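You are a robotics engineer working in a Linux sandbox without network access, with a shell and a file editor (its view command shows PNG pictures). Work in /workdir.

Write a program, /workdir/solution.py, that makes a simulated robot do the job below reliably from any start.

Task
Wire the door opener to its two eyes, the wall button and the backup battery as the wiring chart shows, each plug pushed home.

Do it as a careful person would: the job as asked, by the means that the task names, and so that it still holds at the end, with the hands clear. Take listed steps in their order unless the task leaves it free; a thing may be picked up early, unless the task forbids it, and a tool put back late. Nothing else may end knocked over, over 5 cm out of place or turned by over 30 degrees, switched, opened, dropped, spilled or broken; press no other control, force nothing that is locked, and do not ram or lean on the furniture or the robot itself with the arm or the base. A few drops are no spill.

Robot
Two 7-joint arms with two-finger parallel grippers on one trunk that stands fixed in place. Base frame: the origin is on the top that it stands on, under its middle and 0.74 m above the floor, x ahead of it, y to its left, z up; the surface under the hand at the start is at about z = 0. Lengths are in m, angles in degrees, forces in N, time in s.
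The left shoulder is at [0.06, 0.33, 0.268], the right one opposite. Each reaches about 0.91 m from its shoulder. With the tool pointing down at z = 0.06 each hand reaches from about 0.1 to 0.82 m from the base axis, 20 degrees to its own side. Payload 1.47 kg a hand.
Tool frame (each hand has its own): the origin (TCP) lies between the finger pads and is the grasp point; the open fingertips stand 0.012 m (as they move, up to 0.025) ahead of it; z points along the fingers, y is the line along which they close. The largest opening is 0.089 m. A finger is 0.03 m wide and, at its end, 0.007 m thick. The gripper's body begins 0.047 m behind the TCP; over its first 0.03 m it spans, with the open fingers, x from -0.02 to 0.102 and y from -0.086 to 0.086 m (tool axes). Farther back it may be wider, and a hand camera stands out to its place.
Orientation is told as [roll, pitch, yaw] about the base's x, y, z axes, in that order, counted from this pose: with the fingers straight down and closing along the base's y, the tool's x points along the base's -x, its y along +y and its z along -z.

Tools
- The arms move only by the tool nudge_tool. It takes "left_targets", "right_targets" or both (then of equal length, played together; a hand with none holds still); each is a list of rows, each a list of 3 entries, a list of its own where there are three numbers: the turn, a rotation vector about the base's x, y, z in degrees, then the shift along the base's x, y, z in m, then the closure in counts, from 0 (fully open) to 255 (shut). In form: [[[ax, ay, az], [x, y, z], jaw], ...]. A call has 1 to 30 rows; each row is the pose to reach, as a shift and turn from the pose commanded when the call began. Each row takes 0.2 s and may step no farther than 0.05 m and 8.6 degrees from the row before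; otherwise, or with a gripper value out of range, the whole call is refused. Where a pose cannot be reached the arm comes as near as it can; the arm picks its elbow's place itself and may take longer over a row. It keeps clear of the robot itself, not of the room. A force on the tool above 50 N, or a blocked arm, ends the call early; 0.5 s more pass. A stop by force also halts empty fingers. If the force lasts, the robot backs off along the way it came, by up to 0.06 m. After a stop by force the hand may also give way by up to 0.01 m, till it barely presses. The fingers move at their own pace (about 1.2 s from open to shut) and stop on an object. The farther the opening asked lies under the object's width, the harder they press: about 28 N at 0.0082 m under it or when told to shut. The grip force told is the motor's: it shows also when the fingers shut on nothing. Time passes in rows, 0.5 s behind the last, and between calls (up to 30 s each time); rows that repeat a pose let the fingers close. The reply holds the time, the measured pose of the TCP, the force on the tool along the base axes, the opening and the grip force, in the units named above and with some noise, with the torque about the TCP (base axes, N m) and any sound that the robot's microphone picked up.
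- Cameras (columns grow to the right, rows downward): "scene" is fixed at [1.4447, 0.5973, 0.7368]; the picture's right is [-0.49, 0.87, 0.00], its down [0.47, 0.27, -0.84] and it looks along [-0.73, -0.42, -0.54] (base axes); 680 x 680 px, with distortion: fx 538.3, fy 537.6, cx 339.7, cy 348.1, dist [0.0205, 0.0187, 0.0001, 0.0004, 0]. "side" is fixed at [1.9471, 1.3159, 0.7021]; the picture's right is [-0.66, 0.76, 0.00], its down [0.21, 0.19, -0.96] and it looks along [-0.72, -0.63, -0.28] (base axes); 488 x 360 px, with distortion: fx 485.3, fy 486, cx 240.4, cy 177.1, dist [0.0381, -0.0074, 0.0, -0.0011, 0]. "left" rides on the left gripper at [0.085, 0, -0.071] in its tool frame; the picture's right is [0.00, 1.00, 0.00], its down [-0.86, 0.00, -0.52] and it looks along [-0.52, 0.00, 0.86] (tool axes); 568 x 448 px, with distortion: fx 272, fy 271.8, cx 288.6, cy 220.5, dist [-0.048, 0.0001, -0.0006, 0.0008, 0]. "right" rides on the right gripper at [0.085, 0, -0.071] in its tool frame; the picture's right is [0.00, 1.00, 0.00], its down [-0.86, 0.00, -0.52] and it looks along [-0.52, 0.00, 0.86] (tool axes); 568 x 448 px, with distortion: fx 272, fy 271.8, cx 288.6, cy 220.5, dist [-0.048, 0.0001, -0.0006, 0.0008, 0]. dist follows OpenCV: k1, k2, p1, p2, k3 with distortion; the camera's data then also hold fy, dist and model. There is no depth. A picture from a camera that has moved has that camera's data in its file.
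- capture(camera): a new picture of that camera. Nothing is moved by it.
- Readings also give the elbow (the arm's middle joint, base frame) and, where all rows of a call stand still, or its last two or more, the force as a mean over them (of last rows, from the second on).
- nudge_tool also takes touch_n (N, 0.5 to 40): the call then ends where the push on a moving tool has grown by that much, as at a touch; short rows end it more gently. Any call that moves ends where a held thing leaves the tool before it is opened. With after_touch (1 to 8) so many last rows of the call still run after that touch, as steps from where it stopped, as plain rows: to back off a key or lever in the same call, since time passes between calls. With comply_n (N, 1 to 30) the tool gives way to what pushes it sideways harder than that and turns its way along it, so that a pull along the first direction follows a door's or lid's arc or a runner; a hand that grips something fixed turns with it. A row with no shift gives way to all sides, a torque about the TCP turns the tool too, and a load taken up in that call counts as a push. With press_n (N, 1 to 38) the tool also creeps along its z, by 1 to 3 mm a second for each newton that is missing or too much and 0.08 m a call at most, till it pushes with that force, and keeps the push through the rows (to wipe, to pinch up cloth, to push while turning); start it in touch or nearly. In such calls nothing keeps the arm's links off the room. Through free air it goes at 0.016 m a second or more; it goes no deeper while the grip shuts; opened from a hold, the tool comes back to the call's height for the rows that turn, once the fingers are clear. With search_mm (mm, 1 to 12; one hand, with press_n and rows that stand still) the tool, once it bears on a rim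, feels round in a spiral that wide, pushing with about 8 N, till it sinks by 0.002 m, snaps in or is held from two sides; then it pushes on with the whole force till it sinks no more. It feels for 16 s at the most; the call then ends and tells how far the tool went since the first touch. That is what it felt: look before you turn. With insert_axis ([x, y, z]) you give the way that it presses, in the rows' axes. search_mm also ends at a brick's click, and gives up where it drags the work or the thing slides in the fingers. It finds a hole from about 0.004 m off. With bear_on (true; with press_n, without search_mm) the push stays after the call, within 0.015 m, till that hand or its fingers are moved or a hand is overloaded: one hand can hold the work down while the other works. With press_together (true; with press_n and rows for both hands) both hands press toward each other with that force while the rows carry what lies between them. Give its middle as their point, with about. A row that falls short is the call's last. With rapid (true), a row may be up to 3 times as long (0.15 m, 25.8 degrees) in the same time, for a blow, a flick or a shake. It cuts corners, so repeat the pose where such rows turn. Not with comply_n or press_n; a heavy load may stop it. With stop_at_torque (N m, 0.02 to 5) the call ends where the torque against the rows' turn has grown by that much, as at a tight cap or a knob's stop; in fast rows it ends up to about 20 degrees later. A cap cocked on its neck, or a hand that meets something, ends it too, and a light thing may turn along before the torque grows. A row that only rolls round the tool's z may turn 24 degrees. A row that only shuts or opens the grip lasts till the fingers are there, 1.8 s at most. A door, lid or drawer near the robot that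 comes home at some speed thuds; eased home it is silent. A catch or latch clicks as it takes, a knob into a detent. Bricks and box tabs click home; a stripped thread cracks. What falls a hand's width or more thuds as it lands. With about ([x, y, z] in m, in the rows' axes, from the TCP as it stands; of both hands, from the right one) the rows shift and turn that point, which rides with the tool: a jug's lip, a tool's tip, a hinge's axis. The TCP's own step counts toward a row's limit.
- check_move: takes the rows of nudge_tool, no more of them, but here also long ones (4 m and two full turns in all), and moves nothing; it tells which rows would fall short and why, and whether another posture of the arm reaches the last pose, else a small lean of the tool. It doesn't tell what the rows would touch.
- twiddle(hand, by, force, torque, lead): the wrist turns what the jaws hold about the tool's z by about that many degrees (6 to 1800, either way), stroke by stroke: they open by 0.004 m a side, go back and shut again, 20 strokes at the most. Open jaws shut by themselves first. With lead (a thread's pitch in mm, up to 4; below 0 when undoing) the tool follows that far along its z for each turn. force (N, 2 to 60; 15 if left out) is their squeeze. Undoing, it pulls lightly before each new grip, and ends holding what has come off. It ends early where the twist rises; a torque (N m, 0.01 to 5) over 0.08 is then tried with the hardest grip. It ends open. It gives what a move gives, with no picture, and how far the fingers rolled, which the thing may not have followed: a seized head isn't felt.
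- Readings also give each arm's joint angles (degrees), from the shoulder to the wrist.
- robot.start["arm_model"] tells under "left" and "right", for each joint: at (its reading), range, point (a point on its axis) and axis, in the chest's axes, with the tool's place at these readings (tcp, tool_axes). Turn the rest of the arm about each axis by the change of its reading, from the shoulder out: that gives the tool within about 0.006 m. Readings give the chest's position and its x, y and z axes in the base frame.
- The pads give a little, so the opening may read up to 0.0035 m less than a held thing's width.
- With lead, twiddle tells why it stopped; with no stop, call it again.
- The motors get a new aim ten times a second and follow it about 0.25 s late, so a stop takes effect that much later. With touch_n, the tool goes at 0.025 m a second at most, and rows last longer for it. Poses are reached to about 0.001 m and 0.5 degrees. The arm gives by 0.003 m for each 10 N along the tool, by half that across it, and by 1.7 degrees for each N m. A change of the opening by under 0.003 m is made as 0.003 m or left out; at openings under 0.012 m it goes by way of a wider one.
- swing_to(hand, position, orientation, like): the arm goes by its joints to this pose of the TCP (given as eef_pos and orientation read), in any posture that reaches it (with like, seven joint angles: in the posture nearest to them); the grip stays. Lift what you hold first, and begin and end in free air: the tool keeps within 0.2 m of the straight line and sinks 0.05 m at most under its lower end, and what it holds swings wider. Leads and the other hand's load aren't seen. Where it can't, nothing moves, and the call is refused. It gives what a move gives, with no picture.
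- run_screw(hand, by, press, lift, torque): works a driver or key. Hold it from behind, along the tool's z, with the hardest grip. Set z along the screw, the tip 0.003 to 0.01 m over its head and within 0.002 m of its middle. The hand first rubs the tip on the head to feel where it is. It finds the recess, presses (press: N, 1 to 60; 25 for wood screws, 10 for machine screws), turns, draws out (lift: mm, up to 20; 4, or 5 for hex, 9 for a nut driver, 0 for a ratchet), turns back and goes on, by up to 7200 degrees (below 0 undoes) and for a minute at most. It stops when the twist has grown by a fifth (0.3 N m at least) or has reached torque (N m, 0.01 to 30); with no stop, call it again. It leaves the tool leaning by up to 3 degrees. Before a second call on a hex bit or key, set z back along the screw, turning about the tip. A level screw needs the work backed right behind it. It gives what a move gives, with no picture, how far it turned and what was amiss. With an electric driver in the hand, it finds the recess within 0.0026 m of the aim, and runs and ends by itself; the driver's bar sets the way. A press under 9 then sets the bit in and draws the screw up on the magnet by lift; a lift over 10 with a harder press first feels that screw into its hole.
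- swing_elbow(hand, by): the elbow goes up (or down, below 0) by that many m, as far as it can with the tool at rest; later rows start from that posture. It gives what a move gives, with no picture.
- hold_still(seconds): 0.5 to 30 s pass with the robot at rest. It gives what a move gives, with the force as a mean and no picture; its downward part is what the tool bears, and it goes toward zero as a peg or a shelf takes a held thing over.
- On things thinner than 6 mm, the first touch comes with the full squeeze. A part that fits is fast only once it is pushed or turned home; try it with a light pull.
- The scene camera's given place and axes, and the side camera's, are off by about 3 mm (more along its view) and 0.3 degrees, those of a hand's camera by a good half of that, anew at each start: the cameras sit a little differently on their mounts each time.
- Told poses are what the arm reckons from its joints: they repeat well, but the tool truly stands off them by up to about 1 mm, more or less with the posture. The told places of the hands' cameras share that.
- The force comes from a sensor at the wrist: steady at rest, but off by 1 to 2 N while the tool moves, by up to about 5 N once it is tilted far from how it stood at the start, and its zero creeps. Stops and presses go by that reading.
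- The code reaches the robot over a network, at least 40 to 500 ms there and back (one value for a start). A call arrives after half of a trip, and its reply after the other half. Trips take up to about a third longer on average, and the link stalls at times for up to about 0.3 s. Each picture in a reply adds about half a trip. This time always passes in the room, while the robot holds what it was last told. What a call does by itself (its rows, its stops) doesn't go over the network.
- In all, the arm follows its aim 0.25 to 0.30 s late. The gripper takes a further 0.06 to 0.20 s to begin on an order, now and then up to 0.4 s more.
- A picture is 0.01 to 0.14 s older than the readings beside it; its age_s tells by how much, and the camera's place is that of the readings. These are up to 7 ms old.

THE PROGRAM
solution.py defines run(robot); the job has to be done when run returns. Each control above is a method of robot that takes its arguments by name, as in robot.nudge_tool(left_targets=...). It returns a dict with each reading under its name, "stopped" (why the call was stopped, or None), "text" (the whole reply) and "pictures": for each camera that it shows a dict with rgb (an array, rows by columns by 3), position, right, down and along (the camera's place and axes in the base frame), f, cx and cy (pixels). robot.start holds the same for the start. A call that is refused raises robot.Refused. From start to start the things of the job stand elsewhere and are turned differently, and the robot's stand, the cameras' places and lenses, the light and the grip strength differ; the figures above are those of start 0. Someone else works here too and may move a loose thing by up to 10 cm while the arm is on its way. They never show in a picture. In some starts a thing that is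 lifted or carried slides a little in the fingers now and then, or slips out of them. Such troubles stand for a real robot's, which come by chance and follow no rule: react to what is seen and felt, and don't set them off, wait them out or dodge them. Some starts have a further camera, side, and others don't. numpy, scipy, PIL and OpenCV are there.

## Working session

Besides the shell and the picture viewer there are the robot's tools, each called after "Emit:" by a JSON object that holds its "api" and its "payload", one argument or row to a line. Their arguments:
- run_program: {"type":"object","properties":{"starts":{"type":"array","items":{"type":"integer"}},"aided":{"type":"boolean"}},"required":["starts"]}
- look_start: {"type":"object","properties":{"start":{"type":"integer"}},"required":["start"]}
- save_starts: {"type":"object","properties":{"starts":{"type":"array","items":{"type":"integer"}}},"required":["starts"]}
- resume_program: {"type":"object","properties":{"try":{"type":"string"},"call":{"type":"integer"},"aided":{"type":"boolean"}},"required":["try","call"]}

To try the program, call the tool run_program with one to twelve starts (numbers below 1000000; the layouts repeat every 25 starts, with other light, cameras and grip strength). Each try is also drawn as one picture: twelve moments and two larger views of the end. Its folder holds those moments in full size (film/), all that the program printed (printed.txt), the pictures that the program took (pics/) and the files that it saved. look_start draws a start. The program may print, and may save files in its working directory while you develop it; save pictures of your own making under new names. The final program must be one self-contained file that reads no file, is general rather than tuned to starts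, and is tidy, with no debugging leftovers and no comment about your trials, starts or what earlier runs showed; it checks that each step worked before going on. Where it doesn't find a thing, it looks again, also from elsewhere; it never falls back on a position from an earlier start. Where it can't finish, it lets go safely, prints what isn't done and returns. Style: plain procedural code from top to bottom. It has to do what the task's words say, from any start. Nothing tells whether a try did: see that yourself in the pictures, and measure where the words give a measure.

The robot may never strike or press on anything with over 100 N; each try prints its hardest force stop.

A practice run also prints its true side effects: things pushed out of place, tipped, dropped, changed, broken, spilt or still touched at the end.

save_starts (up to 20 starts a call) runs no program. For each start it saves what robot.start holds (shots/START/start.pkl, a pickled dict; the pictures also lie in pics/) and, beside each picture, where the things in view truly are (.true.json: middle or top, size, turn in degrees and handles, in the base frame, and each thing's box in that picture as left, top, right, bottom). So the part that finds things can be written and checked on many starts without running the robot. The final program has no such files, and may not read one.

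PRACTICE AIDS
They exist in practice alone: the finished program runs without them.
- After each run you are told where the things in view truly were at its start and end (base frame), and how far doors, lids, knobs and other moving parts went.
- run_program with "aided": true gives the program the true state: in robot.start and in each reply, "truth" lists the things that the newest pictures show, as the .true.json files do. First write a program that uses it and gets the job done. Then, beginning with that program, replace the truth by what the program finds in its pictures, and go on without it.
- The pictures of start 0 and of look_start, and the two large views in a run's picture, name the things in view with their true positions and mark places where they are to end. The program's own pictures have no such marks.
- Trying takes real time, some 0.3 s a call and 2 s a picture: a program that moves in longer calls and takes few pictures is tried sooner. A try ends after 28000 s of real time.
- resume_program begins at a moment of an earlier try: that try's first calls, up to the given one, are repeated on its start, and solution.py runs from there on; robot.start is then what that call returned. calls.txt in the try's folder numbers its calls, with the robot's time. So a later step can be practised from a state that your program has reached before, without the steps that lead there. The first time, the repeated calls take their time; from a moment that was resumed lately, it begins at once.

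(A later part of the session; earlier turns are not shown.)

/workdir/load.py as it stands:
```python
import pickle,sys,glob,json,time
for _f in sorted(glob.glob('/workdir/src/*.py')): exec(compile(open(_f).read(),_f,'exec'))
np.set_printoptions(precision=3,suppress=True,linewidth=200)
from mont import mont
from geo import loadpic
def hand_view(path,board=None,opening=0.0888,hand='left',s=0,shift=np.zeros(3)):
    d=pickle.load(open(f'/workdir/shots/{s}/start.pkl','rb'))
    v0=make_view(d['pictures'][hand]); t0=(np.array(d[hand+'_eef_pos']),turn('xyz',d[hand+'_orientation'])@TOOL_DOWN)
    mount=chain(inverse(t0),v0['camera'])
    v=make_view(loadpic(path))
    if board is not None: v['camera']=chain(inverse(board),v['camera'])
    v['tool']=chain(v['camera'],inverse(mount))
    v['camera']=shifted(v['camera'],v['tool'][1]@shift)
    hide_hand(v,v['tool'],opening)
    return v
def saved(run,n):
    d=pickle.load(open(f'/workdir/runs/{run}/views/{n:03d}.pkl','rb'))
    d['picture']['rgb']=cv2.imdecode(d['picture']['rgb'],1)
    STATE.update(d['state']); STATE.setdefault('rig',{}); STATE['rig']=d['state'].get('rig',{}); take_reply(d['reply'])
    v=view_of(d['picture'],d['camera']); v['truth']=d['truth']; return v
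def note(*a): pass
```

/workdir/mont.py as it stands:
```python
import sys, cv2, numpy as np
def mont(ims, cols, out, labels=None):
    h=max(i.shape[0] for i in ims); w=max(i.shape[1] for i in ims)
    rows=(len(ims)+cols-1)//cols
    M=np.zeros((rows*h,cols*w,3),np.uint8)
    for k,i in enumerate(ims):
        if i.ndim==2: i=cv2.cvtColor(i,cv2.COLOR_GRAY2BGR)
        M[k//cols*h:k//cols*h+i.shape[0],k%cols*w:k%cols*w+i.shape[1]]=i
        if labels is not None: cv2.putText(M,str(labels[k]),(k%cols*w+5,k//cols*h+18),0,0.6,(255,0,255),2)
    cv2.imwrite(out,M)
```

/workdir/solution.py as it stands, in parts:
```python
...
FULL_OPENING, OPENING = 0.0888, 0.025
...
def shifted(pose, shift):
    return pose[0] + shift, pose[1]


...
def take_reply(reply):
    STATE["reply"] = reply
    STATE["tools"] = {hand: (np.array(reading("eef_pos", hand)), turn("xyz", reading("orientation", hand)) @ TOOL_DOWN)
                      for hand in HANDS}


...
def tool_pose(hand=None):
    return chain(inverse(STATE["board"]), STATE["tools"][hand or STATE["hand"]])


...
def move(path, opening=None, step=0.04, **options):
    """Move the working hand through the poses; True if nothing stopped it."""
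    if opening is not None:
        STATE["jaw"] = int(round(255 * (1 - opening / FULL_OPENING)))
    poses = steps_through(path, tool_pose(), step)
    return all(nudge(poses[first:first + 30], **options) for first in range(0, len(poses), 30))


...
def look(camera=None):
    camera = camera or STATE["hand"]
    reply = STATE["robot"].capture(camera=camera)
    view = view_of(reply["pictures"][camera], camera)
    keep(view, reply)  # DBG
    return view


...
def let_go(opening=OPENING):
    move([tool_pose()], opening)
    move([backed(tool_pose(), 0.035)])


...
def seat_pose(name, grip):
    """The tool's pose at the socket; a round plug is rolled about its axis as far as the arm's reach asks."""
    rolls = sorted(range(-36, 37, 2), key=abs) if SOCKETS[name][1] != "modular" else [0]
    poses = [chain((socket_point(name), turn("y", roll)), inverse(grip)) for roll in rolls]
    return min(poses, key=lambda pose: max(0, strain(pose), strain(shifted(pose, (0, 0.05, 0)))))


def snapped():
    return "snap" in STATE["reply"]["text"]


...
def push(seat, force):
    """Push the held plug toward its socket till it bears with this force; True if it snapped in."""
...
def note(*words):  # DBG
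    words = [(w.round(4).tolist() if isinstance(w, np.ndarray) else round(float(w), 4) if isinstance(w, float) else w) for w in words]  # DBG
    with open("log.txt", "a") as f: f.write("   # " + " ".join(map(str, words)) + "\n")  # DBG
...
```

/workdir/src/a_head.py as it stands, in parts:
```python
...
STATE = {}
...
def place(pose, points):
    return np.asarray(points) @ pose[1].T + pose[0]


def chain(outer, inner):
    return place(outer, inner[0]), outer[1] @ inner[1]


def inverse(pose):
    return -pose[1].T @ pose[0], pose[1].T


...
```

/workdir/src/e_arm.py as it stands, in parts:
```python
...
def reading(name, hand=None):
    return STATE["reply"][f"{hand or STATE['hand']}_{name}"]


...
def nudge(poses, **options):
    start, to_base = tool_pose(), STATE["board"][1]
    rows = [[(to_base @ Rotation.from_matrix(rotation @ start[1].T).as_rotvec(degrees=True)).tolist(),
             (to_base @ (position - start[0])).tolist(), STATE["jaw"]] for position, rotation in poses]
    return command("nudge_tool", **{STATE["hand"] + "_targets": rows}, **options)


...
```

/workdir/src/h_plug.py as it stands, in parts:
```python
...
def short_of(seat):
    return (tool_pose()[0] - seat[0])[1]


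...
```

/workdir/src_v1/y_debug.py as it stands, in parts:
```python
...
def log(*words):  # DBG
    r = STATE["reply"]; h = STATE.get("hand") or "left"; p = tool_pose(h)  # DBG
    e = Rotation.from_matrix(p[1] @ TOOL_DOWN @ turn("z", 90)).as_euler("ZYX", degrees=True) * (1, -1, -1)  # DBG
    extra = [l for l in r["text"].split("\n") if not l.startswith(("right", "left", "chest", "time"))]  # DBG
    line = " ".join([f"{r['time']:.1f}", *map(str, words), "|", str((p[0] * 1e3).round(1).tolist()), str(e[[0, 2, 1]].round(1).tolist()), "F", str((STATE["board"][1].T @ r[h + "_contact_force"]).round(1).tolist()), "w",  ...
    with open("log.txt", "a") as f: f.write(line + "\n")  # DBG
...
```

```bash
cd /workdir && grep -B1 "pushed\|searched" runs/008_start2/log.txt | grep nudge | cut -c1-175 | tail -22; python - <<'E'
exec(open('load.py').read())
import re
ns=[];last=None
for l in open('runs/008_start13/log.txt'):
    m=re.match(r'\s+# view (\d+)',l)
    if m: last=int(m.group(1))
    if l.startswith('   # stands') and last not in ns: ns.append(last)
ims=[]
for n in ns[:16]:
    v=saved('008_start13',n); ims.append(cv2.resize(v['rgb'][140:300,205:365,::-1],None,fx=2.5,fy=2.5,interpolation=cv2.INTER_CUBIC))
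    print(n,[ (t['name'][:3],(place(inverse(STATE['board']),t['centre'])*1e3).round(1).tolist(),t['tilt']) for t in v['truth'] if 'plug' in t['name'] and t['centre'][2]>0.03 and abs(place(inverse(STATE['board']),t['centre'])[0]-v['tool'][0][0])<0.02], STATE['reply']['right_gripper_force'])
mont(ims,4,'v/a.png',ns)
for n in (21,22): 
    v=saved('008_start13',n); print(STATE['reply']['text'])
for r,n in (('008_start2',14),('008_start0',14),('008_start0',9),('008_start0',10)):
    v=saved(r,n); print(r,STATE['reply']['left_gripper_force'])
E
```

```text
82.3 nudge_tool {'left_targets': 10, 'touch_n': 8} | [188.1, 29.9, 71.1] [0.3, 18.9, -0.1] F [0.3, 1.1, -0.1] w 0.0148 J [1, 58, 10, 57, 12, 64, 92] stopped in row 8 (left han
84.6 nudge_tool {'left_targets': 9, 'touch_n': 16} | [188.0, 25.5, 71.2] [0.1, 18.9, -0.4] F [1.7, -1.8, 0.0] w 0.0148 J [2, 59, 10, 55, 12, 64, 92] heard: snap stopped in row
116.6 nudge_tool {'left_targets': 10, 'touch_n': 8} | [81.3, 30.8, 72.4] [0.3, 18.9, -0.0] F [-0.5, 0.0, 1.1] w 0.0148 J [0, 35, 10, 98, 18, 46, 86] stopped in row 7 (left han
118.9 nudge_tool {'left_targets': 10, 'touch_n': 16} | [80.8, 24.0, 72.6] [0.4, 18.8, -0.2] F [2.2, -3.4, -0.6] w 0.0148 J [0, 35, 10, 98, 18, 46, 87] heard: snap stopped in r
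150.9 nudge_tool {'left_targets': 11, 'touch_n': 8} | [-187.8, 30.3, 72.5] [0.2, 18.7, -0.0] F [0.4, -1.3, 0.6] w 0.0148 J [15, -8, 4, 156, 38, 30, 76] stopped in row 8 (left 
153.0 nudge_tool {'left_targets': 10, 'touch_n': 16} | [-187.9, 25.6, 72.3] [0.3, 18.9, -0.3] F [-0.3, 0.3, 0.8] w 0.0148 J [15, -7, 4, 156, 38, 30, 77] heard: snap stopped in
183.3 nudge_tool {'left_targets': 12, 'touch_n': 8} | [-80.7, 30.4, 72.7] [-0.1, 19.0, -0.2] F [-0.0, -0.7, -0.3] w 0.0152 J [-3, 10, 16, 136, 29, 34, 79] stopped in row 8 (le
185.7 nudge_tool {'left_targets': 10, 'touch_n': 16} | [-80.8, 25.7, 72.6] [0.4, 18.9, -0.3] F [-0.6, 0.0, 0.4] w 0.0148 J [-3, 10, 16, 136, 29, 34, 80] heard: snap stopped in
215.3 nudge_tool {'left_targets': 12, 'touch_n': 8} | [-27.2, 31.3, 71.6] [0.2, 18.4, 0.0] F [0.1, 0.8, 0.3] w 0.0148 J [12, 18, -1, 124, 30, 38, 78] stopped in row 9 (left ha
217.3 nudge_tool {'left_targets': 10, 'touch_n': 16} | [-27.0, 30.3, 71.5] [0.3, 18.7, -0.0] F [1.2, 0.7, -2.1] w 0.0148 J [12, 18, -1, 124, 31, 38, 78] stopped in row 7 (left
219.8 nudge_tool {'left_targets': 13, 'touch_n': 25} | [-26.7, 29.6, 71.8] [0.1, 18.8, -0.2] F [0.0, 1.2, 0.0] w 0.0148 J [12, 18, -1, 124, 31, 39, 78] stopped in row 9 (left 
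223.2 nudge_tool {'left_targets': 16, 'touch_n': 33} | [-26.8, 23.1, 71.9] [0.3, 19.3, 0.1] F [0.1, 1.3, -0.4] w 0.0152 J [12, 18, 0, 124, 32, 38, 77] heard: snap stopped in r
252.8 nudge_tool {'left_targets': 12, 'touch_n': 8} | [-280.9, 38.1, 72.1] [0.1, 18.8, -0.0] F [2.0, 1.4, -1.6] w 0.0148 J [32, -29, -11, 175, 26, 28, 90] stopped in row 4 (le
257.4 nudge_tool {'left_targets': 3, 'press_n': 20, 'search_mm': 5} | [-280.1, 24.5, 73.8] [-0.1, 14.3, 0.3] F [0.3, 1.8, -0.7] w 0.0148 J [32, -27, -3, 173, 23, 28, 98] the l
286.1 nudge_tool {'left_targets': 12, 'touch_n': 8} | [27.2, 29.6, 71.8] [0.3, 18.5, -0.5] F [-0.1, 1.2, 0.2] w 0.0148 J [2, 26, 8, 112, 22, 42, 84] stopped in row 9 (left han
288.2 nudge_tool {'left_targets': 10, 'touch_n': 16} | [27.0, 28.8, 71.7] [0.2, 18.7, -0.2] F [0.4, 1.5, -2.1] w 0.0148 J [2, 26, 8, 112, 23, 42, 83] stopped in row 7 (left ha
291.0 nudge_tool {'left_targets': 13, 'touch_n': 25} | [27.3, 27.8, 72.0] [-0.1, 19.2, 0.0] F [-0.7, 1.8, -0.3] w 0.0148 J [2, 26, 8, 112, 24, 42, 82] stopped in row 10 (left 
294.3 nudge_tool {'left_targets': 15, 'touch_n': 33} | [27.2, 23.8, 72.8] [0.6, 18.4, -0.4] F [-0.6, 0.9, -0.2] w 0.0152 J [4, 26, 8, 111, 23, 42, 84] heard: snap stopped in r
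325.2 nudge_tool {'left_targets': 12, 'touch_n': 8} | [272.9, 32.5, 71.2] [-0.1, 18.3, 19.9] F [-0.6, 1.3, 0.0] w 0.0152 J [2, 65, 9, 51, 12, 44, 85] stopped in row 9 (left ha
327.6 nudge_tool {'left_targets': 10, 'touch_n': 16} | [272.9, 28.3, 70.8] [0.0, 18.6, 19.8] F [-0.3, 1.2, -0.7] w 0.0152 J [3, 66, 9, 50, 12, 44, 85] stopped in row 9 (left h
330.5 nudge_tool {'left_targets': 12, 'touch_n': 25} | [273.1, 27.3, 70.8] [0.0, 18.7, 20.2] F [-1.1, 1.4, -1.6] w 0.0152 J [3, 65, 9, 51, 12, 43, 85] stopped in row 11 (left 
334.2 nudge_tool {'left_targets': 15, 'touch_n': 33} | [273.0, 22.4, 71.2] [-0.1, 17.4, 19.5] F [-0.7, 0.7, -1.3] w 0.0152 J [4, 66, 8, 49, 12, 45, 87] heard: snap stopped in 
23 [('red', [187.5, 17.7, 54.0], 80)] 0.1
32 [('red', [81.4, 20.4, 53.0], 80)] 0.0
33 [] 0.0
42 [('red', [81.4, 20.4, 53.0], 80)] 0.0
43 [] 0.0
52 [('red', [80.0, 21.8, 46.0], 97)] 0.0
53 [('red', [80.7, 18.3, 54.0], 79)] 0.0
62 [('yel', [-186.5, 13.9, 51.0], 88)] 0.1
71 [('yel', [-79.8, 14.7, 50.0], 89)] 0.1
72 [('yel', [-80.5, 12.6, 51.0], 88)] 0.0
81 [('gre', [-26.0, 16.1, 51.0], 88)] 0.0
82 [('gre', [-26.7, 15.4, 51.0], 87)] 0.1
103 [('gre', [-279.2, 16.0, 51.0], 87)] 0.0
119 [('ora', [27.7, 11.9, 50.0], 90)] 0.1
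128 [('ora', [280.1, 15.6, 51.0], 87)] 0.0
129 [('ora', [280.1, 12.8, 50.0], 89)] 0.1
time: 97.4
left_eef_pos: [0.3394, 0.3699, 0.4399]
left_orientation: [0.0, -0.3, -40.1]
left_contact_force: [0.1, -0.2, -0.1]
left_mean force: [0.14, -0.22, -0.05]
left_ft_torque: [0.03, 0.03, -0.01]
left_gripper_width: 0.0888
left_gripper_force: 0.1
left_joint angles: [-10.8, -32.9, 1.5, 111.4, 1.0, 101.3, 130.5]
left_elbow: [-0.053, 0.307, 0.543]
right_eef_pos: [0.5727, -0.1455, 0.03]
right_orientation: [-0.3, -18.9, -133.5]
right_contact_force: [-0.1, -0.2, -0.2]
right_mean force: [-0.07, -0.2, -0.18]
right_ft_torque: [0.02, 0.0, 0.0]
right_gripper_width: 0.0148
right_gripper_force: 28.7
right_joint angles: [25.1, 42.0, -3.2, 88.6, -5.7, 66.9, -21.0]
right_elbow: [0.274, -0.2331, 0.4508]
right joints allow a turn about the tool's z of: [230.0, -170.0]
chest position: [-0.0001, 0.0001, 0.268]
chest axes: [[1.0, 0.0, 0.0], [0.0, 1.0, 0.0], [0.0, 0.0, 1.0]]
time: 99.4
left_eef_pos: [0.3395, 0.3697, 0.4399]
left_orientation: [0.0, -0.3, -40.1]
left_contact_force: [0.2, -0.3, 0.0]
left_ft_torque: [0.05, 0.04, -0.01]
left_gripper_width: 0.0888
left_gripper_force: 0.1
left_joint angles: [-10.8, -32.9, 1.5, 111.4, 1.1, 101.3, 130.6]
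left_elbow: [-0.053, 0.307, 0.543]
right_eef_pos: [0.5877, -0.1773, 0.0725]
right_orientation: [0.0, -18.9, -135.2]
right_contact_force: [-0.2, -0.2, -0.6]
right_ft_torque: [0.01, -0.01, 0.0]
right_gripper_width: 0.0148
right_gripper_force: 27.7
right_joint angles: [22.4, 38.7, -4.0, 86.8, -5.9, 71.7, -23.2]
right_elbow: [0.2689, -0.2481, 0.4638]
right joints allow a turn about the tool's z of: [230.0, -170.0]
chest position: [-0.0001, 0.0001, 0.268]
chest axes: [[1.0, 0.0, 0.0], [0.0, 1.0, 0.0], [0.0, 0.0, 1.0]]
008_start2 0.0
008_start0 0.1
008_start0 27.8
008_start0 27.7
```

View /workdir/v/a.png

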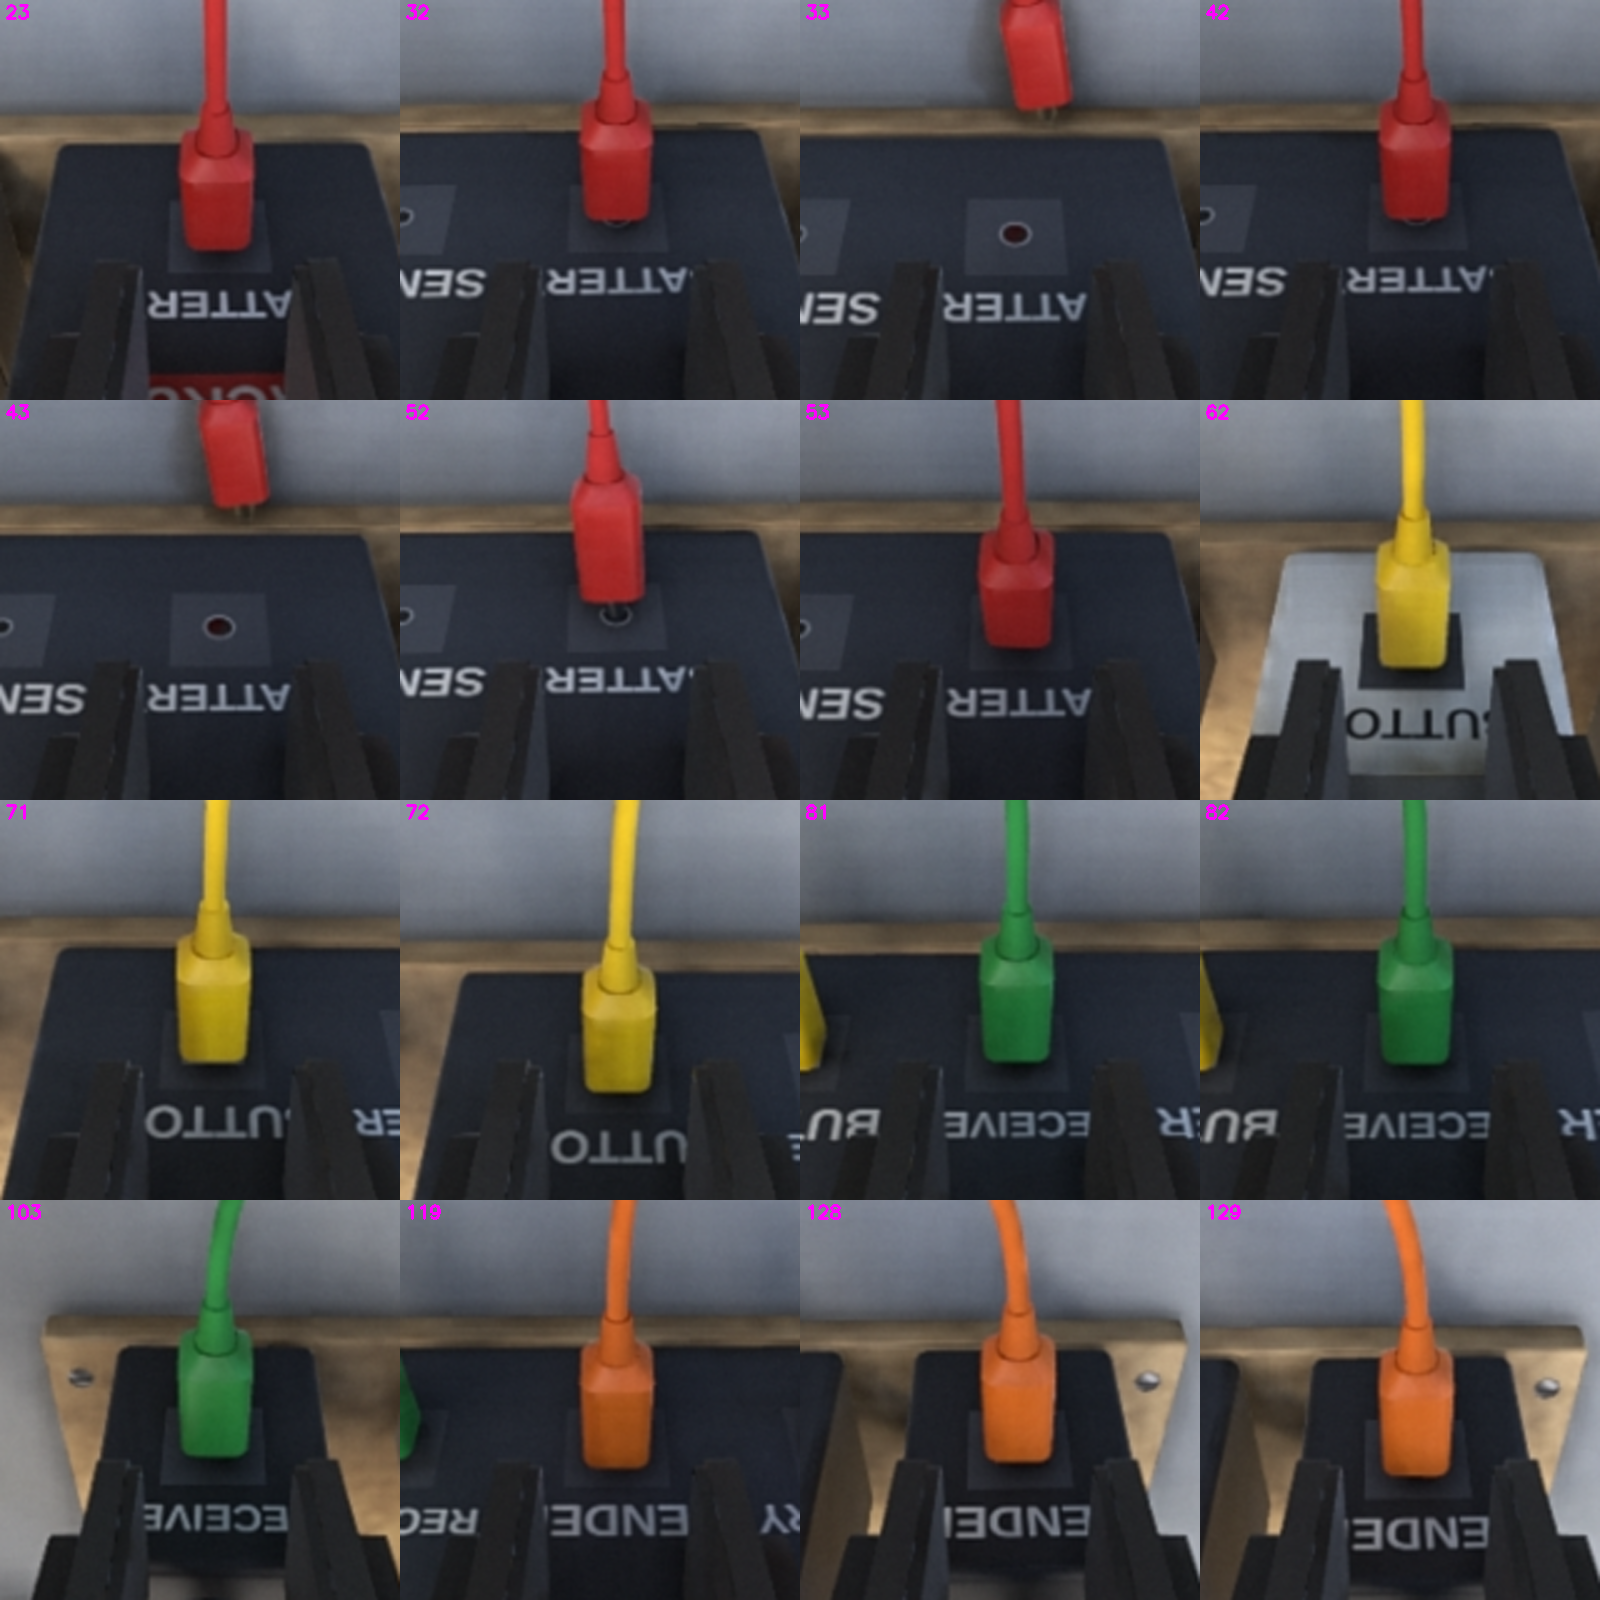

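```bash
cd /workdir && cat > mktest.py <<'E'
# mktest.py run view testfile : solution.py = sources + saved state + test code
import sys,pickle,base64,glob
run,n,f=sys.argv[1],int(sys.argv[2]),sys.argv[3]
d=pickle.load(open(f'runs/{run}/views/{n:03d}.pkl','rb'))
st={k:v for k,v in d['state'].items() if k not in('truth',)}
s=''.join(open(p).read() for p in sorted(glob.glob('src/*.py')))
s+=f'''
import base64
def restore(robot):
    STATE.update(pickle.loads(base64.b64decode("{base64.b64encode(pickle.dumps(st)).decode()}")))
    STATE["robot"]=robot; STATE.setdefault("snaps",0); take_reply(robot.start)
def tell(tag, x=None):
    v=look(); x=tool_pose()[0][0] if x is None else x
    note(tag,[(t['name'][:3],(place(inverse(STATE['board']),t['centre'])*1e3).round(1).tolist(),t['yaw'],t['tilt']) for t in STATE['truth'] or [] if 'plug' in t['name'] and t['centre'][2]>0.03 and abs(place(inverse(STATE['board']),t['centre'])[0]-x)<0.025])
    return v
'''+open(f).read()
open('solution.py','w').write(s)
E
cat > x1.py <<'E'
def shove(goal, force, step):
    ok = move([goal], step=step, touch_n=force)
    note("shove", force, snapped(), ok)
    return snapped()
def run(robot):
    restore(robot)
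    grip=STATE["grip"]; name="backup battery"
    seat=shifted(seat_pose(name,grip),(0,0,0.0004))
    push(seat,8); tell("8")
    push(seat,16); tell("16")
    move([tool_pose()], OPENING); tell("open")
    rear=shifted(seat,(0,0.0274,-0.0063))
    move([shifted(rear,(0,0.011,0))], step=0.02)
    move([tool_pose()], 0.009); tell("closed")
    for force in (8,25,33,40):
        if shove(shifted(rear,(0,-0.003-0.0004*force,0)), force, 0.0015): break
        tell("after")
    tell("end")
    note("rear", (tool_pose()[0]-rear[0])*1e3)
    let_go(); tell("free")
E
python mktest.py 008_start13 22 x1.py; sed -n 70,76p runs/008_start13/calls.txt
```

```text
70 99.4 s nudge_tool
71 99.5 s capture
72 100.4 s nudge_tool
73 101.2 s nudge_tool
74 102.0 s nudge_tool
75 103.7 s nudge_tool
76 111.1 s nudge_tool
```

Emit:
{"api": "resume_program", "payload": {
  "try": "008_start13",
  "call": 74,
  "aided": true
}}

```text
start 13: the program ran to its end; ended at 120 s after 21 calls; force stops 0; side effects: none; picture: runs/009_start13/film.png
truly, at the start (base frame, m): orange lead middle [0.683, -0.104, 0.003]; orange plug middle [0.591, -0.192, 0.008], turned 103.0 degrees; orange plug middle [0.562, -0.065, 0.008], turned 103.0 degrees; red lead middle [0.595, -0.032, 0.004]; red plug middle [0.565, -0.154, 0.008], turned 135.0 degrees; red plug middle [0.473, -0.062, 0.008], turned 135.0 degrees; yellow lead middle [0.484, 0.127, 0.003]; yellow plug middle [0.472, 0.001, 0.008], turned 144.0 degrees; yellow plug middle [0.367, 0.078, 0.008], turned 144.0 degrees; green lead middle [0.231, 0.279, 0.003]; green plug middle [0.27, 0.158, 0.008], turned 167.0 degrees; green plug middle [0.143, 0.186, 0.008], turned 167.0 degrees
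truly, at the end (base frame, m): orange lead middle [0.69, -0.102, 0.003]; orange plug middle [0.641, -0.233, 0.008], turned 135.0 degrees; orange plug middle [0.565, -0.103, 0.008], turned 126.0 degrees; red lead middle [0.6, -0.07, 0.004]; red plug middle [0.555, -0.202, 0.008], turned 134.0 degrees; red plug middle [0.473, -0.064, 0.008], turned 125.0 degrees; yellow lead middle [0.484, 0.127, 0.003]; yellow plug middle [0.472, 0.001, 0.008], turned 144.0 degrees; yellow plug middle [0.367, 0.078, 0.008], turned 144.0 degrees; green lead middle [0.231, 0.279, 0.003]; green plug middle [0.27, 0.158, 0.008], turned 167.0 degrees; green plug middle [0.143, 0.186, 0.008], turned 167.0 degrees; wiring chart middle [0.406, -0.581, 0.133], turned 134.0 degrees
```

```bash
cd /workdir && cut -c1-260 runs/009_start13/log.txt | sed 's/ J \[[^]]*\]//; s/nudge_tool//; s/the force on the tool changed.*/touch/'
```

```text
103.7  {'right_targets': 10, 'touch_n': 8} | [187.9, 32.8, 73.3] [0.1, 18.7, -0.0] F [-0.0, 0.8, -1.2] w 0.0148 stopped in row 6 (right hand): touch
   # pushed 8 [-0.0714, 7.6955, 0.3995] False
   # view 0 right
   # 8 [('red', [188.2, 21.2, 51.0], 135.0, 90)]
105.6  {'right_targets': 11, 'touch_n': 16} | [188.1, 32.4, 73.1] [0.1, 18.4, 0.2] F [0.8, 1.8, -0.2] w 0.0148 stopped in row 5 (right hand): touch
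   # pushed 16 [0.0702, 7.2713, 0.1995] False
   # view 1 right
   # 16 [('red', [188.2, 21.2, 51.0], 135.0, 90)]
106.8  {'right_targets': 1} | [188.2, 31.8, 72.8] [0.2, 18.7, -0.2] F [-0.1, 0.1, -0.5] w 0.0248
   # view 2 right
   # open [('red', [186.8, 19.8, 39.0], 139.0, 117)]
108.0  {'right_targets': 2} | [188.6, 63.5, 66.6] [0.1, 19.1, 0.1] F [0.1, -0.2, -0.3] w 0.0248
109.0  {'right_targets': 1} | [188.6, 63.2, 66.4] [0.1, 19.1, 0.1] F [0.1, -0.4, -0.3] w 0.01
   # view 3 right
   # closed [('red', [186.8, 19.8, 39.0], 139.0, 117)]
112.3  {'right_targets': 12, 'touch_n': 8} | [188.0, 46.3, 66.1] [-0.4, 18.7, -0.2] F [-0.0, 0.1, -0.1] w 0.01
   # shove 8 False True
   # view 4 right
   # after [('red', [186.8, 19.8, 39.0], 139.0, 117)]
114.1  {'right_targets': 5, 'touch_n': 25} | [188.4, 39.1, 67.4] [0.1, 18.7, -0.2] F [-0.1, 0.4, 0.0] w 0.01
   # shove 25 False True
   # view 5 right
   # after [('red', [186.8, 19.8, 39.0], 138.0, 119)]
116.0  {'right_targets': 3, 'touch_n': 33} | [187.1, 35.5, 65.4] [0.1, 19.1, 0.1] F [0.1, 0.2, -0.2] w 0.01
   # shove 33 False True
   # view 6 right
   # after [('red', [186.1, 19.1, 35.0], 147.0, 121)]
117.3  {'right_targets': 2, 'touch_n': 40} | [188.8, 33.2, 66.9] [0.1, 18.8, -0.2] F [-0.1, -0.1, -0.2] w 0.0092
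   # shove 40 False True
   # view 7 right
   # after []
   # view 8 right
   # end []
   # rear [0.751, -19.1441, 0.6749]
118.8  {'right_targets': 1} | [188.7, 33.3, 66.9] [0.1, 18.8, -0.2] F [0.0, 0.0, -0.3] w 0.0252
119.7  {'right_targets': 1} | [188.3, 44.0, 99.2] [0.1, 18.8, -0.2] F [-0.4, -0.4, -0.6] w 0.0252
   # view 9 right
   # free []
```

```bash
cd /workdir && cat > x1.py <<'E'
def run(robot):
    restore(robot)
    grip=STATE["grip"]; name="backup battery"
    seat=seat_pose(name,grip)
    for dx,dz in ((0,0),(0,-.5),(0,-1),(0,-1.5),(0,-2.2),(0,1.2),(0,2),(0.8,-.3),(-0.8,-.3),(1.6,-.3),(-1.6,-.3)):
        s=shifted(seat,(dx/1e3,0,dz/1e3))
        for gap in (0.016,0.013):
            move([shifted(s,(0,gap,0))],step=0.004)
        note("aim",dx,dz,(tool_pose()[0]-seat[0])*1e3)
        if push(s,10): break
        note("at",(tool_pose()[0]-seat[0])*1e3)
        tell("true")
    tell("end")
E
python mktest.py 008_start13 22 x1.py
```

```text
(no output)
```

Emit:
{"api": "resume_program", "payload": {
  "try": "008_start13",
  "call": 74,
  "aided": true
}}

```text
start 13: the program ran to its end; ended at 147 s after 45 calls; force stops 0; side effects: wire red lead a is still touched; picture: runs/010_start13/film.png
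truly, at the start (base frame, m): orange lead middle [0.683, -0.104, 0.003]; orange plug middle [0.591, -0.192, 0.008], turned 103.0 degrees; orange plug middle [0.562, -0.065, 0.008], turned 103.0 degrees; red lead middle [0.595, -0.032, 0.004]; red plug middle [0.565, -0.154, 0.008], turned 135.0 degrees; red plug middle [0.473, -0.062, 0.008], turned 135.0 degrees; yellow lead middle [0.484, 0.127, 0.003]; yellow plug middle [0.472, 0.001, 0.008], turned 144.0 degrees; yellow plug middle [0.367, 0.078, 0.008], turned 144.0 degrees; green lead middle [0.231, 0.279, 0.003]; green plug middle [0.27, 0.158, 0.008], turned 167.0 degrees; green plug middle [0.143, 0.186, 0.008], turned 167.0 degrees
truly, at the end (base frame, m): orange lead middle [0.69, -0.102, 0.003]; orange plug middle [0.641, -0.233, 0.008], turned 135.0 degrees; orange plug middle [0.565, -0.103, 0.008], turned 126.0 degrees; red lead middle [0.6, -0.074, 0.016]; red plug middle [0.558, -0.206, 0.05], turned 135.0 degrees; red plug middle [0.473, -0.064, 0.008], turned 122.0 degrees; yellow lead middle [0.484, 0.127, 0.003]; yellow plug middle [0.472, 0.001, 0.008], turned 144.0 degrees; yellow plug middle [0.367, 0.078, 0.008], turned 144.0 degrees; green lead middle [0.231, 0.279, 0.003]; green plug middle [0.27, 0.158, 0.008], turned 167.0 degrees; green plug middle [0.143, 0.186, 0.008], turned 167.0 degrees; wiring chart middle [0.406, -0.581, 0.133], turned 134.0 degrees
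```

```bash
cd /workdir && cat > lg <<'E'
#!/bin/bash
cut -c1-330 /workdir/runs/$1/log.txt | grep -v "# view" | sed "s/ J \[[^]]*\]//; s/nudge_tool//; s/the force on the tool changed.*/touch/; s/'\(left\|right\)_targets'/n/; s/np.float64//g; s/(\(right\|left\) hand)//"
E
chmod +x lg; ./lg 010_start13 | grep "aim\|# at\|true\|end\|touch_n"
```

```text
   # aim 0 0 [0.6329, 12.787, -0.0005]
105.5  {n: 11, 'touch_n': 10} | [188.0, 32.4, 73.2] [0.2, 18.6, 0.1] F [-0.1, 0.6, 0.6] w 0.0148 stopped in row 6 : touch
   # at [-0.0005, 7.342, 0.6995]
   # true [('red', [188.2, 21.2, 51.0], 135.0, 90)]
   # aim 0 -0.5 [0.4207, 12.999, -1.7005]
109.7  {n: 11, 'touch_n': 10} | [188.3, 31.4, 72.7] [-0.0, 18.5, 0.2] F [0.2, 0.5, 0.6] w 0.0148 stopped in row 7 : touch
   # at [0.2829, 6.3522, 0.1995]
   # true [('red', [188.9, 20.5, 50.0], 135.0, 90)]
   # aim 0 -1 [0.6327, 13.2113, -1.5005]
113.9  {n: 11, 'touch_n': 10} | [188.4, 31.7, 72.8] [-0.1, 18.3, -0.2] F [0.1, 0.6, 0.6] w 0.0148 stopped in row 7 : touch
   # at [0.4241, 6.6351, 0.2995]
   # true [('red', [188.9, 20.5, 50.0], 135.0, 89)]
   # aim 0 -1.5 [-0.1449, 12.7159, -1.4005]
118.1  {n: 11, 'touch_n': 10} | [188.4, 30.5, 72.3] [0.3, 19.0, 0.2] F [-0.2, -2.8, 1.0] w 0.0148 stopped in row 7 : touch
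   # at [0.3541, 5.433, -0.2005]
   # true [('red', [188.9, 19.1, 50.0], 135.0, 90)]
   # aim 0 -2.2 [0.7743, 12.7871, -2.6005]
122.5  {n: 11, 'touch_n': 10} | [188.4, 30.4, 72.7] [0.4, 18.5, 0.3] F [-0.3, 0.1, 1.2] w 0.0148 stopped in row 8 : touch
   # at [0.3542, 5.2915, 0.1995]
   # true [('red', [188.9, 19.1, 50.0], 135.0, 90)]
   # aim 0 1.2 [-0.5693, 12.9985, 0.7995]
126.5  {n: 11, 'touch_n': 10} | [187.7, 33.4, 74.1] [-0.2, 18.6, -0.0] F [0.5, 0.6, -1.7] w 0.0148 stopped in row 6 : touch
   # at [-0.2839, 8.3318, 1.5995]
   # true [('red', [187.5, 21.9, 52.0], 135.0, 90)]
   # aim 0 2 [-0.2152, 12.0795, 0.8995]
130.3  {n: 11, 'touch_n': 10} | [187.6, 33.2, 74.5] [0.3, 18.3, 0.5] F [-0.0, 1.1, -1.7] w 0.0148 stopped in row 6 : touch
   # at [-0.3545, 8.1196, 1.9995]
   # true [('red', [187.5, 21.9, 52.0], 135.0, 89)]
   # aim 0.8 -0.3 [0.7746, 12.3628, -0.6005]
134.5  {n: 11, 'touch_n': 10} | [188.4, 30.2, 72.5] [0.1, 18.6, -0.0] F [-0.1, -2.5, 1.0] w 0.0148 stopped in row 7 : touch
   # at [0.3542, 5.1501, -0.0005]
   # true [('red', [188.9, 19.1, 50.0], 135.0, 90)]
   # aim -0.8 -0.3 [-0.2155, 12.6451, 0.6995]
138.7  {n: 11, 'touch_n': 10} | [187.2, 32.9, 73.3] [0.3, 18.4, 0.1] F [-0.4, 0.6, -1.0] w 0.0148 stopped in row 6 : touch
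   # at [-0.8493, 7.7658, 0.7995]
   # true [('red', [187.5, 21.9, 51.0], 135.0, 89)]
   # aim 1.6 -0.3 [1.9767, 12.2928, -0.6005]
142.8  {n: 11, 'touch_n': 10} | [188.9, 32.6, 73.5] [0.1, 18.4, 0.2] F [-0.2, 0.5, 0.2] w 0.0148 stopped in row 6 : touch
   # at [0.9186, 7.5546, 0.9995]
   # true [('red', [189.6, 21.2, 51.0], 135.0, 89)]
   # aim -1.6 -0.3 [-2.4073, 12.149, -1.1005]
146.7  {n: 11, 'touch_n': 10} | [186.9, 33.1, 72.3] [0.1, 18.4, 0.2] F [1.1, 0.6, -0.6] w 0.0148 stopped in row 5 : touch
   # at [-1.1323, 8.0484, -0.2005]
   # true [('red', [187.5, 21.9, 50.0], 135.0, 89)]
   # end [('red', [187.5, 21.9, 50.0], 135.0, 89)]
```

```bash
cd /workdir && cat > x1.py <<'E'
def circle(radii, force, centre):
    rows=[shifted(centre,(r*np.cos(k*np.pi/2.5),0,r*np.sin(k*np.pi/2.5))) for k,r in enumerate(radii)]
    nudge(rows, press_n=force, insert_axis=(-STATE["board"][1][:, 1]).tolist())
def run(robot):
    restore(robot)
    grip=STATE["grip"]; name="backup battery"
    seat=seat_pose(name,grip)
    for mode,dx,dz in (("c",0,1.5),("c",-1.6,0),("s",0,1.5),("s",2.5,2.5),("c",2.5,2.5),("c",0,0)):
        s=shifted(seat,(dx/1e3,0,dz/1e3))
        for gap in (0.016,0.013):
            move([shifted(s,(0,gap,0))],step=0.004)
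        note("aim",mode,dx,dz,(tool_pose()[0]-seat[0])*1e3)
        if push(s,6): break
        if mode=="c":
            circle(np.r_[np.linspace(0.0005,0.002,10),np.linspace(0.002,0,10),0,0],8,tool_pose())
        else:
            tipv=STATE["board"][1]@(chain(tool_pose(),grip)[0]-(0,0.01,0)-tool_pose()[0])
            nudge([tool_pose()] * 3, press_n=8, search_mm=5, insert_axis=(-STATE["board"][1][:, 1]).tolist(), about=tipv.tolist())
        note("at",(tool_pose()[0]-seat[0])*1e3)
        tell("true")
    for f in (16,24,30,38):
        circle([0]*6,f,tool_pose()); tell("true")
        if snapped(): break
    move([tool_pose()], OPENING); tell("open")
    tell("end")
E
python mktest.py 008_start13 22 x1.py
```

```text
(no output)
```

Emit:
{"api": "resume_program", "payload": {
  "try": "008_start13",
  "call": 74,
  "aided": true
}}

```text
start 13: the program ran to its end; ended at 183 s after 41 calls; force stops 0; side effects: none; picture: runs/011_start13/film.png
truly, at the start (base frame, m): orange lead middle [0.683, -0.104, 0.003]; orange plug middle [0.591, -0.192, 0.008], turned 103.0 degrees; orange plug middle [0.562, -0.065, 0.008], turned 103.0 degrees; red lead middle [0.595, -0.032, 0.004]; red plug middle [0.565, -0.154, 0.008], turned 135.0 degrees; red plug middle [0.473, -0.062, 0.008], turned 135.0 degrees; yellow lead middle [0.484, 0.127, 0.003]; yellow plug middle [0.472, 0.001, 0.008], turned 144.0 degrees; yellow plug middle [0.367, 0.078, 0.008], turned 144.0 degrees; green lead middle [0.231, 0.279, 0.003]; green plug middle [0.27, 0.158, 0.008], turned 167.0 degrees; green plug middle [0.143, 0.186, 0.008], turned 167.0 degrees
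truly, at the end (base frame, m): orange lead middle [0.69, -0.102, 0.003]; orange plug middle [0.641, -0.233, 0.008], turned 135.0 degrees; orange plug middle [0.565, -0.103, 0.008], turned 126.0 degrees; red lead middle [0.6, -0.077, 0.021]; red plug middle [0.556, -0.209, 0.053], turned 137.0 degrees; red plug middle [0.473, -0.064, 0.008], turned 121.0 degrees; yellow lead middle [0.484, 0.127, 0.003]; yellow plug middle [0.472, 0.001, 0.008], turned 144.0 degrees; yellow plug middle [0.367, 0.078, 0.008], turned 144.0 degrees; green lead middle [0.231, 0.279, 0.003]; green plug middle [0.27, 0.158, 0.008], turned 167.0 degrees; green plug middle [0.143, 0.186, 0.008], turned 167.0 degrees; wiring chart middle [0.406, -0.581, 0.133], turned 134.0 degrees
```

```bash
cd /workdir && ./lg 011_start13 | grep -v "{n: .}"
```

```text
   # aim c 0 1.5 [0.5623, 12.5749, 2.2995]
105.2  {n: 9, 'touch_n': 6} | [187.7, 33.7, 75.1] [0.6, 18.3, 0.1] F [0.1, 0.6, -0.5] w 0.0148 stopped in row 5 : touch
   # pushed 6 [-0.284, 8.6146, 1.0995] False
110.2  {n: 22, 'press_n': 8} | [187.6, 32.9, 74.7] [0.4, 18.2, 0.1] F [1.3, 8.6, -4.2] w 0.0148
   # at [-0.3543, 7.8367, 2.1995]
   # true [('red', [187.5, 21.9, 52.0], 135.0, 89)]
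   # aim c -1.6 0 [-1.5594, 13.2808, -0.2005]
114.2  {n: 10, 'touch_n': 6} | [187.3, 33.1, 73.4] [-0.2, 18.4, -0.1] F [0.2, 0.5, -0.7] w 0.0148 stopped in row 5 : touch
   # pushed 6 [0.892, 8.0487, 0.8995] False
119.2  {n: 22, 'press_n': 8} | [187.4, 32.6, 73.3] [0.1, 18.3, 0.1] F [2.9, 8.3, -3.1] w 0.0148
   # at [-0.637, 7.5537, 0.7995]
   # true [('red', [187.5, 21.9, 51.0], 135.0, 89)]
   # aim s 0 1.5 [-0.4276, 12.4329, 0.6995]
123.0  {n: 9, 'touch_n': 6} | [187.3, 32.9, 73.7] [0.1, 18.3, 0.4] F [0.1, 0.6, -0.6] w 0.0148 stopped in row 5 : touch
   # pushed 6 [-0.7078, 7.7658, -0.3005] False
133.4  {n: 3, 'press_n': 8, 'search_mm': 5, 'about': [-0.024533683107120837, -0.024755017188043973, -0.022761420430291453]} | [187.8, 30.2, 74.5] [0.0, 18.4, 0.9] F [-0.1, 0.1, 0.2] w 0.0152 the right tool went since the first touch: [-0.0015, -0.0023, 0.0004] stopped in ro
   # at [-0.2114, 5.1498, 1.9995]
   # true [('red', [188.9, 19.1, 52.0], 136.0, 86)]
   # aim s 2.5 2.5 [2.6127, 12.9295, 2.0995]
137.3  {n: 9, 'touch_n': 6} | [190.0, 33.2, 75.1] [-0.0, 18.8, -0.1] F [-1.0, 0.4, -1.0] w 0.0152 stopped in row 5 : touch
   # pushed 6 [-0.4503, 8.1209, 0.0995] False
154.6  {n: 3, 'press_n': 8, 'search_mm': 5, 'about': [-0.024824225976477765, -0.02474389190189667, -0.022544317557849594]} | [187.6, 28.0, 77.3] [0.1, 17.8, 2.7] F [-2.1, 7.1, -1.5] w 0.0148 the right tool went since the first touch: [-0.0041, -0.0018, 0.0016]
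   # at [-0.4224, 2.9577, 4.7995]
   # true [('red', [188.9, 19.1, 54.0], 135.0, 81)]
   # aim c 2.5 2.5 [2.2595, 12.2929, 1.6995]
158.8  {n: 9, 'touch_n': 6} | [189.8, 31.1, 75.6] [0.0, 18.8, -0.0] F [-1.1, 0.2, 0.3] w 0.0152 stopped in row 6 : touch
   # pushed 6 [-0.732, 5.9994, 0.5995] False
163.8  {n: 22, 'press_n': 8} | [188.7, 29.2, 77.4] [0.3, 18.0, 0.1] F [-1.2, 8.4, -0.2] w 0.0148
   # at [0.7084, 4.0897, 4.8995]
   # true [('red', [188.9, 19.1, 54.0], 135.0, 81)]
   # aim c 0 0 [0.5616, 13.8476, 0.1995]
168.4  {n: 10, 'touch_n': 6} | [188.4, 31.8, 74.2] [0.0, 18.8, -0.0] F [0.6, 0.6, 0.9] w 0.0148 stopped in row 6 : touch
   # pushed 6 [0.3534, 6.7058, 1.6995] False
173.4  {n: 22, 'press_n': 8} | [188.2, 29.7, 76.3] [0.4, 18.1, 0.2] F [2.0, 8.0, 1.9] w 0.0148
   # at [0.2131, 4.5844, 3.7995]
   # true [('red', [188.2, 19.8, 53.0], 135.0, 82)]
175.5  {n: 6, 'press_n': 16} | [188.2, 28.3, 77.3] [0.6, 17.2, 0.4] F [4.2, 16.7, -1.2] w 0.0148
   # true [('red', [188.9, 19.1, 54.0], 135.0, 81)]
177.5  {n: 6, 'press_n': 24} | [187.6, 26.5, 78.5] [0.9, 16.5, 0.5] F [5.0, 22.1, -2.2] w 0.0152
   # true [('red', [188.2, 18.4, 55.0], 136.0, 77)]
179.5  {n: 6, 'press_n': 30} | [187.2, 25.0, 80.3] [1.0, 15.8, 0.7] F [6.3, 32.5, -4.1] w 0.0152
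   # true [('red', [188.2, 16.9, 56.0], 137.0, 74)]
181.5  {n: 6, 'press_n': 38} | [187.1, 20.1, 80.5] [0.7, 15.8, 0.8] F [8.3, 39.0, -7.1] w 0.0152
   # true [('red', [188.2, 16.9, 56.0], 137.0, 73)]
   # open [('red', [188.2, 18.4, 53.0], 137.0, 82)]
   # end [('red', [188.2, 18.4, 53.0], 137.0, 82)]
```

```bash
cd /workdir && cat > x1.py <<'E'
def felt():
    return STATE["board"][1].T @ reading("contact_force") - STATE["zero"]
def centre(seat):
    for k in range(7):
        f=felt(); t=tool_pose()
        step=f*(0.00012,0,0.00024)+(0,np.clip((f[1]-10)*0.00014,-0.0014,0.001),0)
        nudge([(t[0]+step,seat[1])])
        if k>1 and np.abs(felt()[[0,2]]).max()<1.2 and felt()[1]>8: break
def ramp(seat, limit, floor):
    line=tool_pose()[0]
    for k in range(16):
        t=tool_pose()[0]
        nudge([(np.array([line[0],t[1]-0.0009,line[2]]),seat[1])])
        if snapped() or felt()[1]>limit or short_of(seat)<floor: break
        tell("t")
    return snapped()
def run(robot):
    restore(robot)
    grip=STATE["grip"]; name="backup battery"
    seat=seat_pose(name,grip)
    STATE["zero"]=0; STATE["zero"]=felt()
    for dx,dz in ((0,1.5),(-2,0),(1.5,-1.5),(0,0)):
        s=shifted(seat,(dx/1e3,0,dz/1e3))
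        for gap in (0.016,0.013):
            move([shifted(s,(0,gap,0))],step=0.004)
        note("aim",dx,dz,(tool_pose()[0]-seat[0])*1e3)
        if push(s,6): break
        centre(seat)
        note("at",(tool_pose()[0]-seat[0])*1e3)
        tell("true")
    ramp(seat,26,-0.0015); tell("true")
    t=tool_pose(); move([shifted(t,(0,felt()[1]*0.00013,0))])
    move([tool_pose()], OPENING); tell("open")
    rear=shifted(seat,(0,0.0274,-0.0063))
    move([shifted(rear,(0,0.011,0))], step=0.02)
    move([tool_pose()], 0.009); tell("closed")
    move([shifted(rear,(0,-0.004,0))],step=0.0015,touch_n=4); tell("touch")
    ramp(rear,44,-0.004)
    tell("end")
    note("rear", (tool_pose()[0]-rear[0])*1e3)
    move([shifted(tool_pose(),(0,0.008,0))])
    let_go(); tell("free")
E
python mktest.py 008_start13 22 x1.py
```

```text
(no output)
```

Emit:
{"api": "resume_program", "payload": {
  "try": "008_start13",
  "call": 74,
  "aided": true
}}

```text
start 13: the program ran to its end; ended at 184 s after 122 calls; force stops 0; side effects: none; picture: runs/012_start13/film.png
truly, at the start (base frame, m): orange lead middle [0.683, -0.104, 0.003]; orange plug middle [0.591, -0.192, 0.008], turned 103.0 degrees; orange plug middle [0.562, -0.065, 0.008], turned 103.0 degrees; red lead middle [0.595, -0.032, 0.004]; red plug middle [0.565, -0.154, 0.008], turned 135.0 degrees; red plug middle [0.473, -0.062, 0.008], turned 135.0 degrees; yellow lead middle [0.484, 0.127, 0.003]; yellow plug middle [0.472, 0.001, 0.008], turned 144.0 degrees; yellow plug middle [0.367, 0.078, 0.008], turned 144.0 degrees; green lead middle [0.231, 0.279, 0.003]; green plug middle [0.27, 0.158, 0.008], turned 167.0 degrees; green plug middle [0.143, 0.186, 0.008], turned 167.0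 degrees
truly, at the end (base frame, m): orange lead middle [0.69, -0.102, 0.003]; orange plug middle [0.641, -0.233, 0.008], turned 135.0 degrees; orange plug middle [0.565, -0.103, 0.008], turned 126.0 degrees; red lead middle [0.597, -0.076, 0.016]; red plug middle [0.552, -0.212, 0.05], turned 138.0 degrees; red plug middle [0.473, -0.064, 0.008], turned 124.0 degrees; yellow lead middle [0.484, 0.127, 0.003]; yellow plug middle [0.472, 0.001, 0.008], turned 144.0 degrees; yellow plug middle [0.367, 0.078, 0.008], turned 144.0 degrees; green lead middle [0.231, 0.279, 0.003]; green plug middle [0.27, 0.158, 0.008], turned 167.0 degrees; green plug middle [0.143, 0.186, 0.008], turned 167.0 degrees; wiring chart middle [0.406, -0.581, 0.133], turned 134.0 degrees
```

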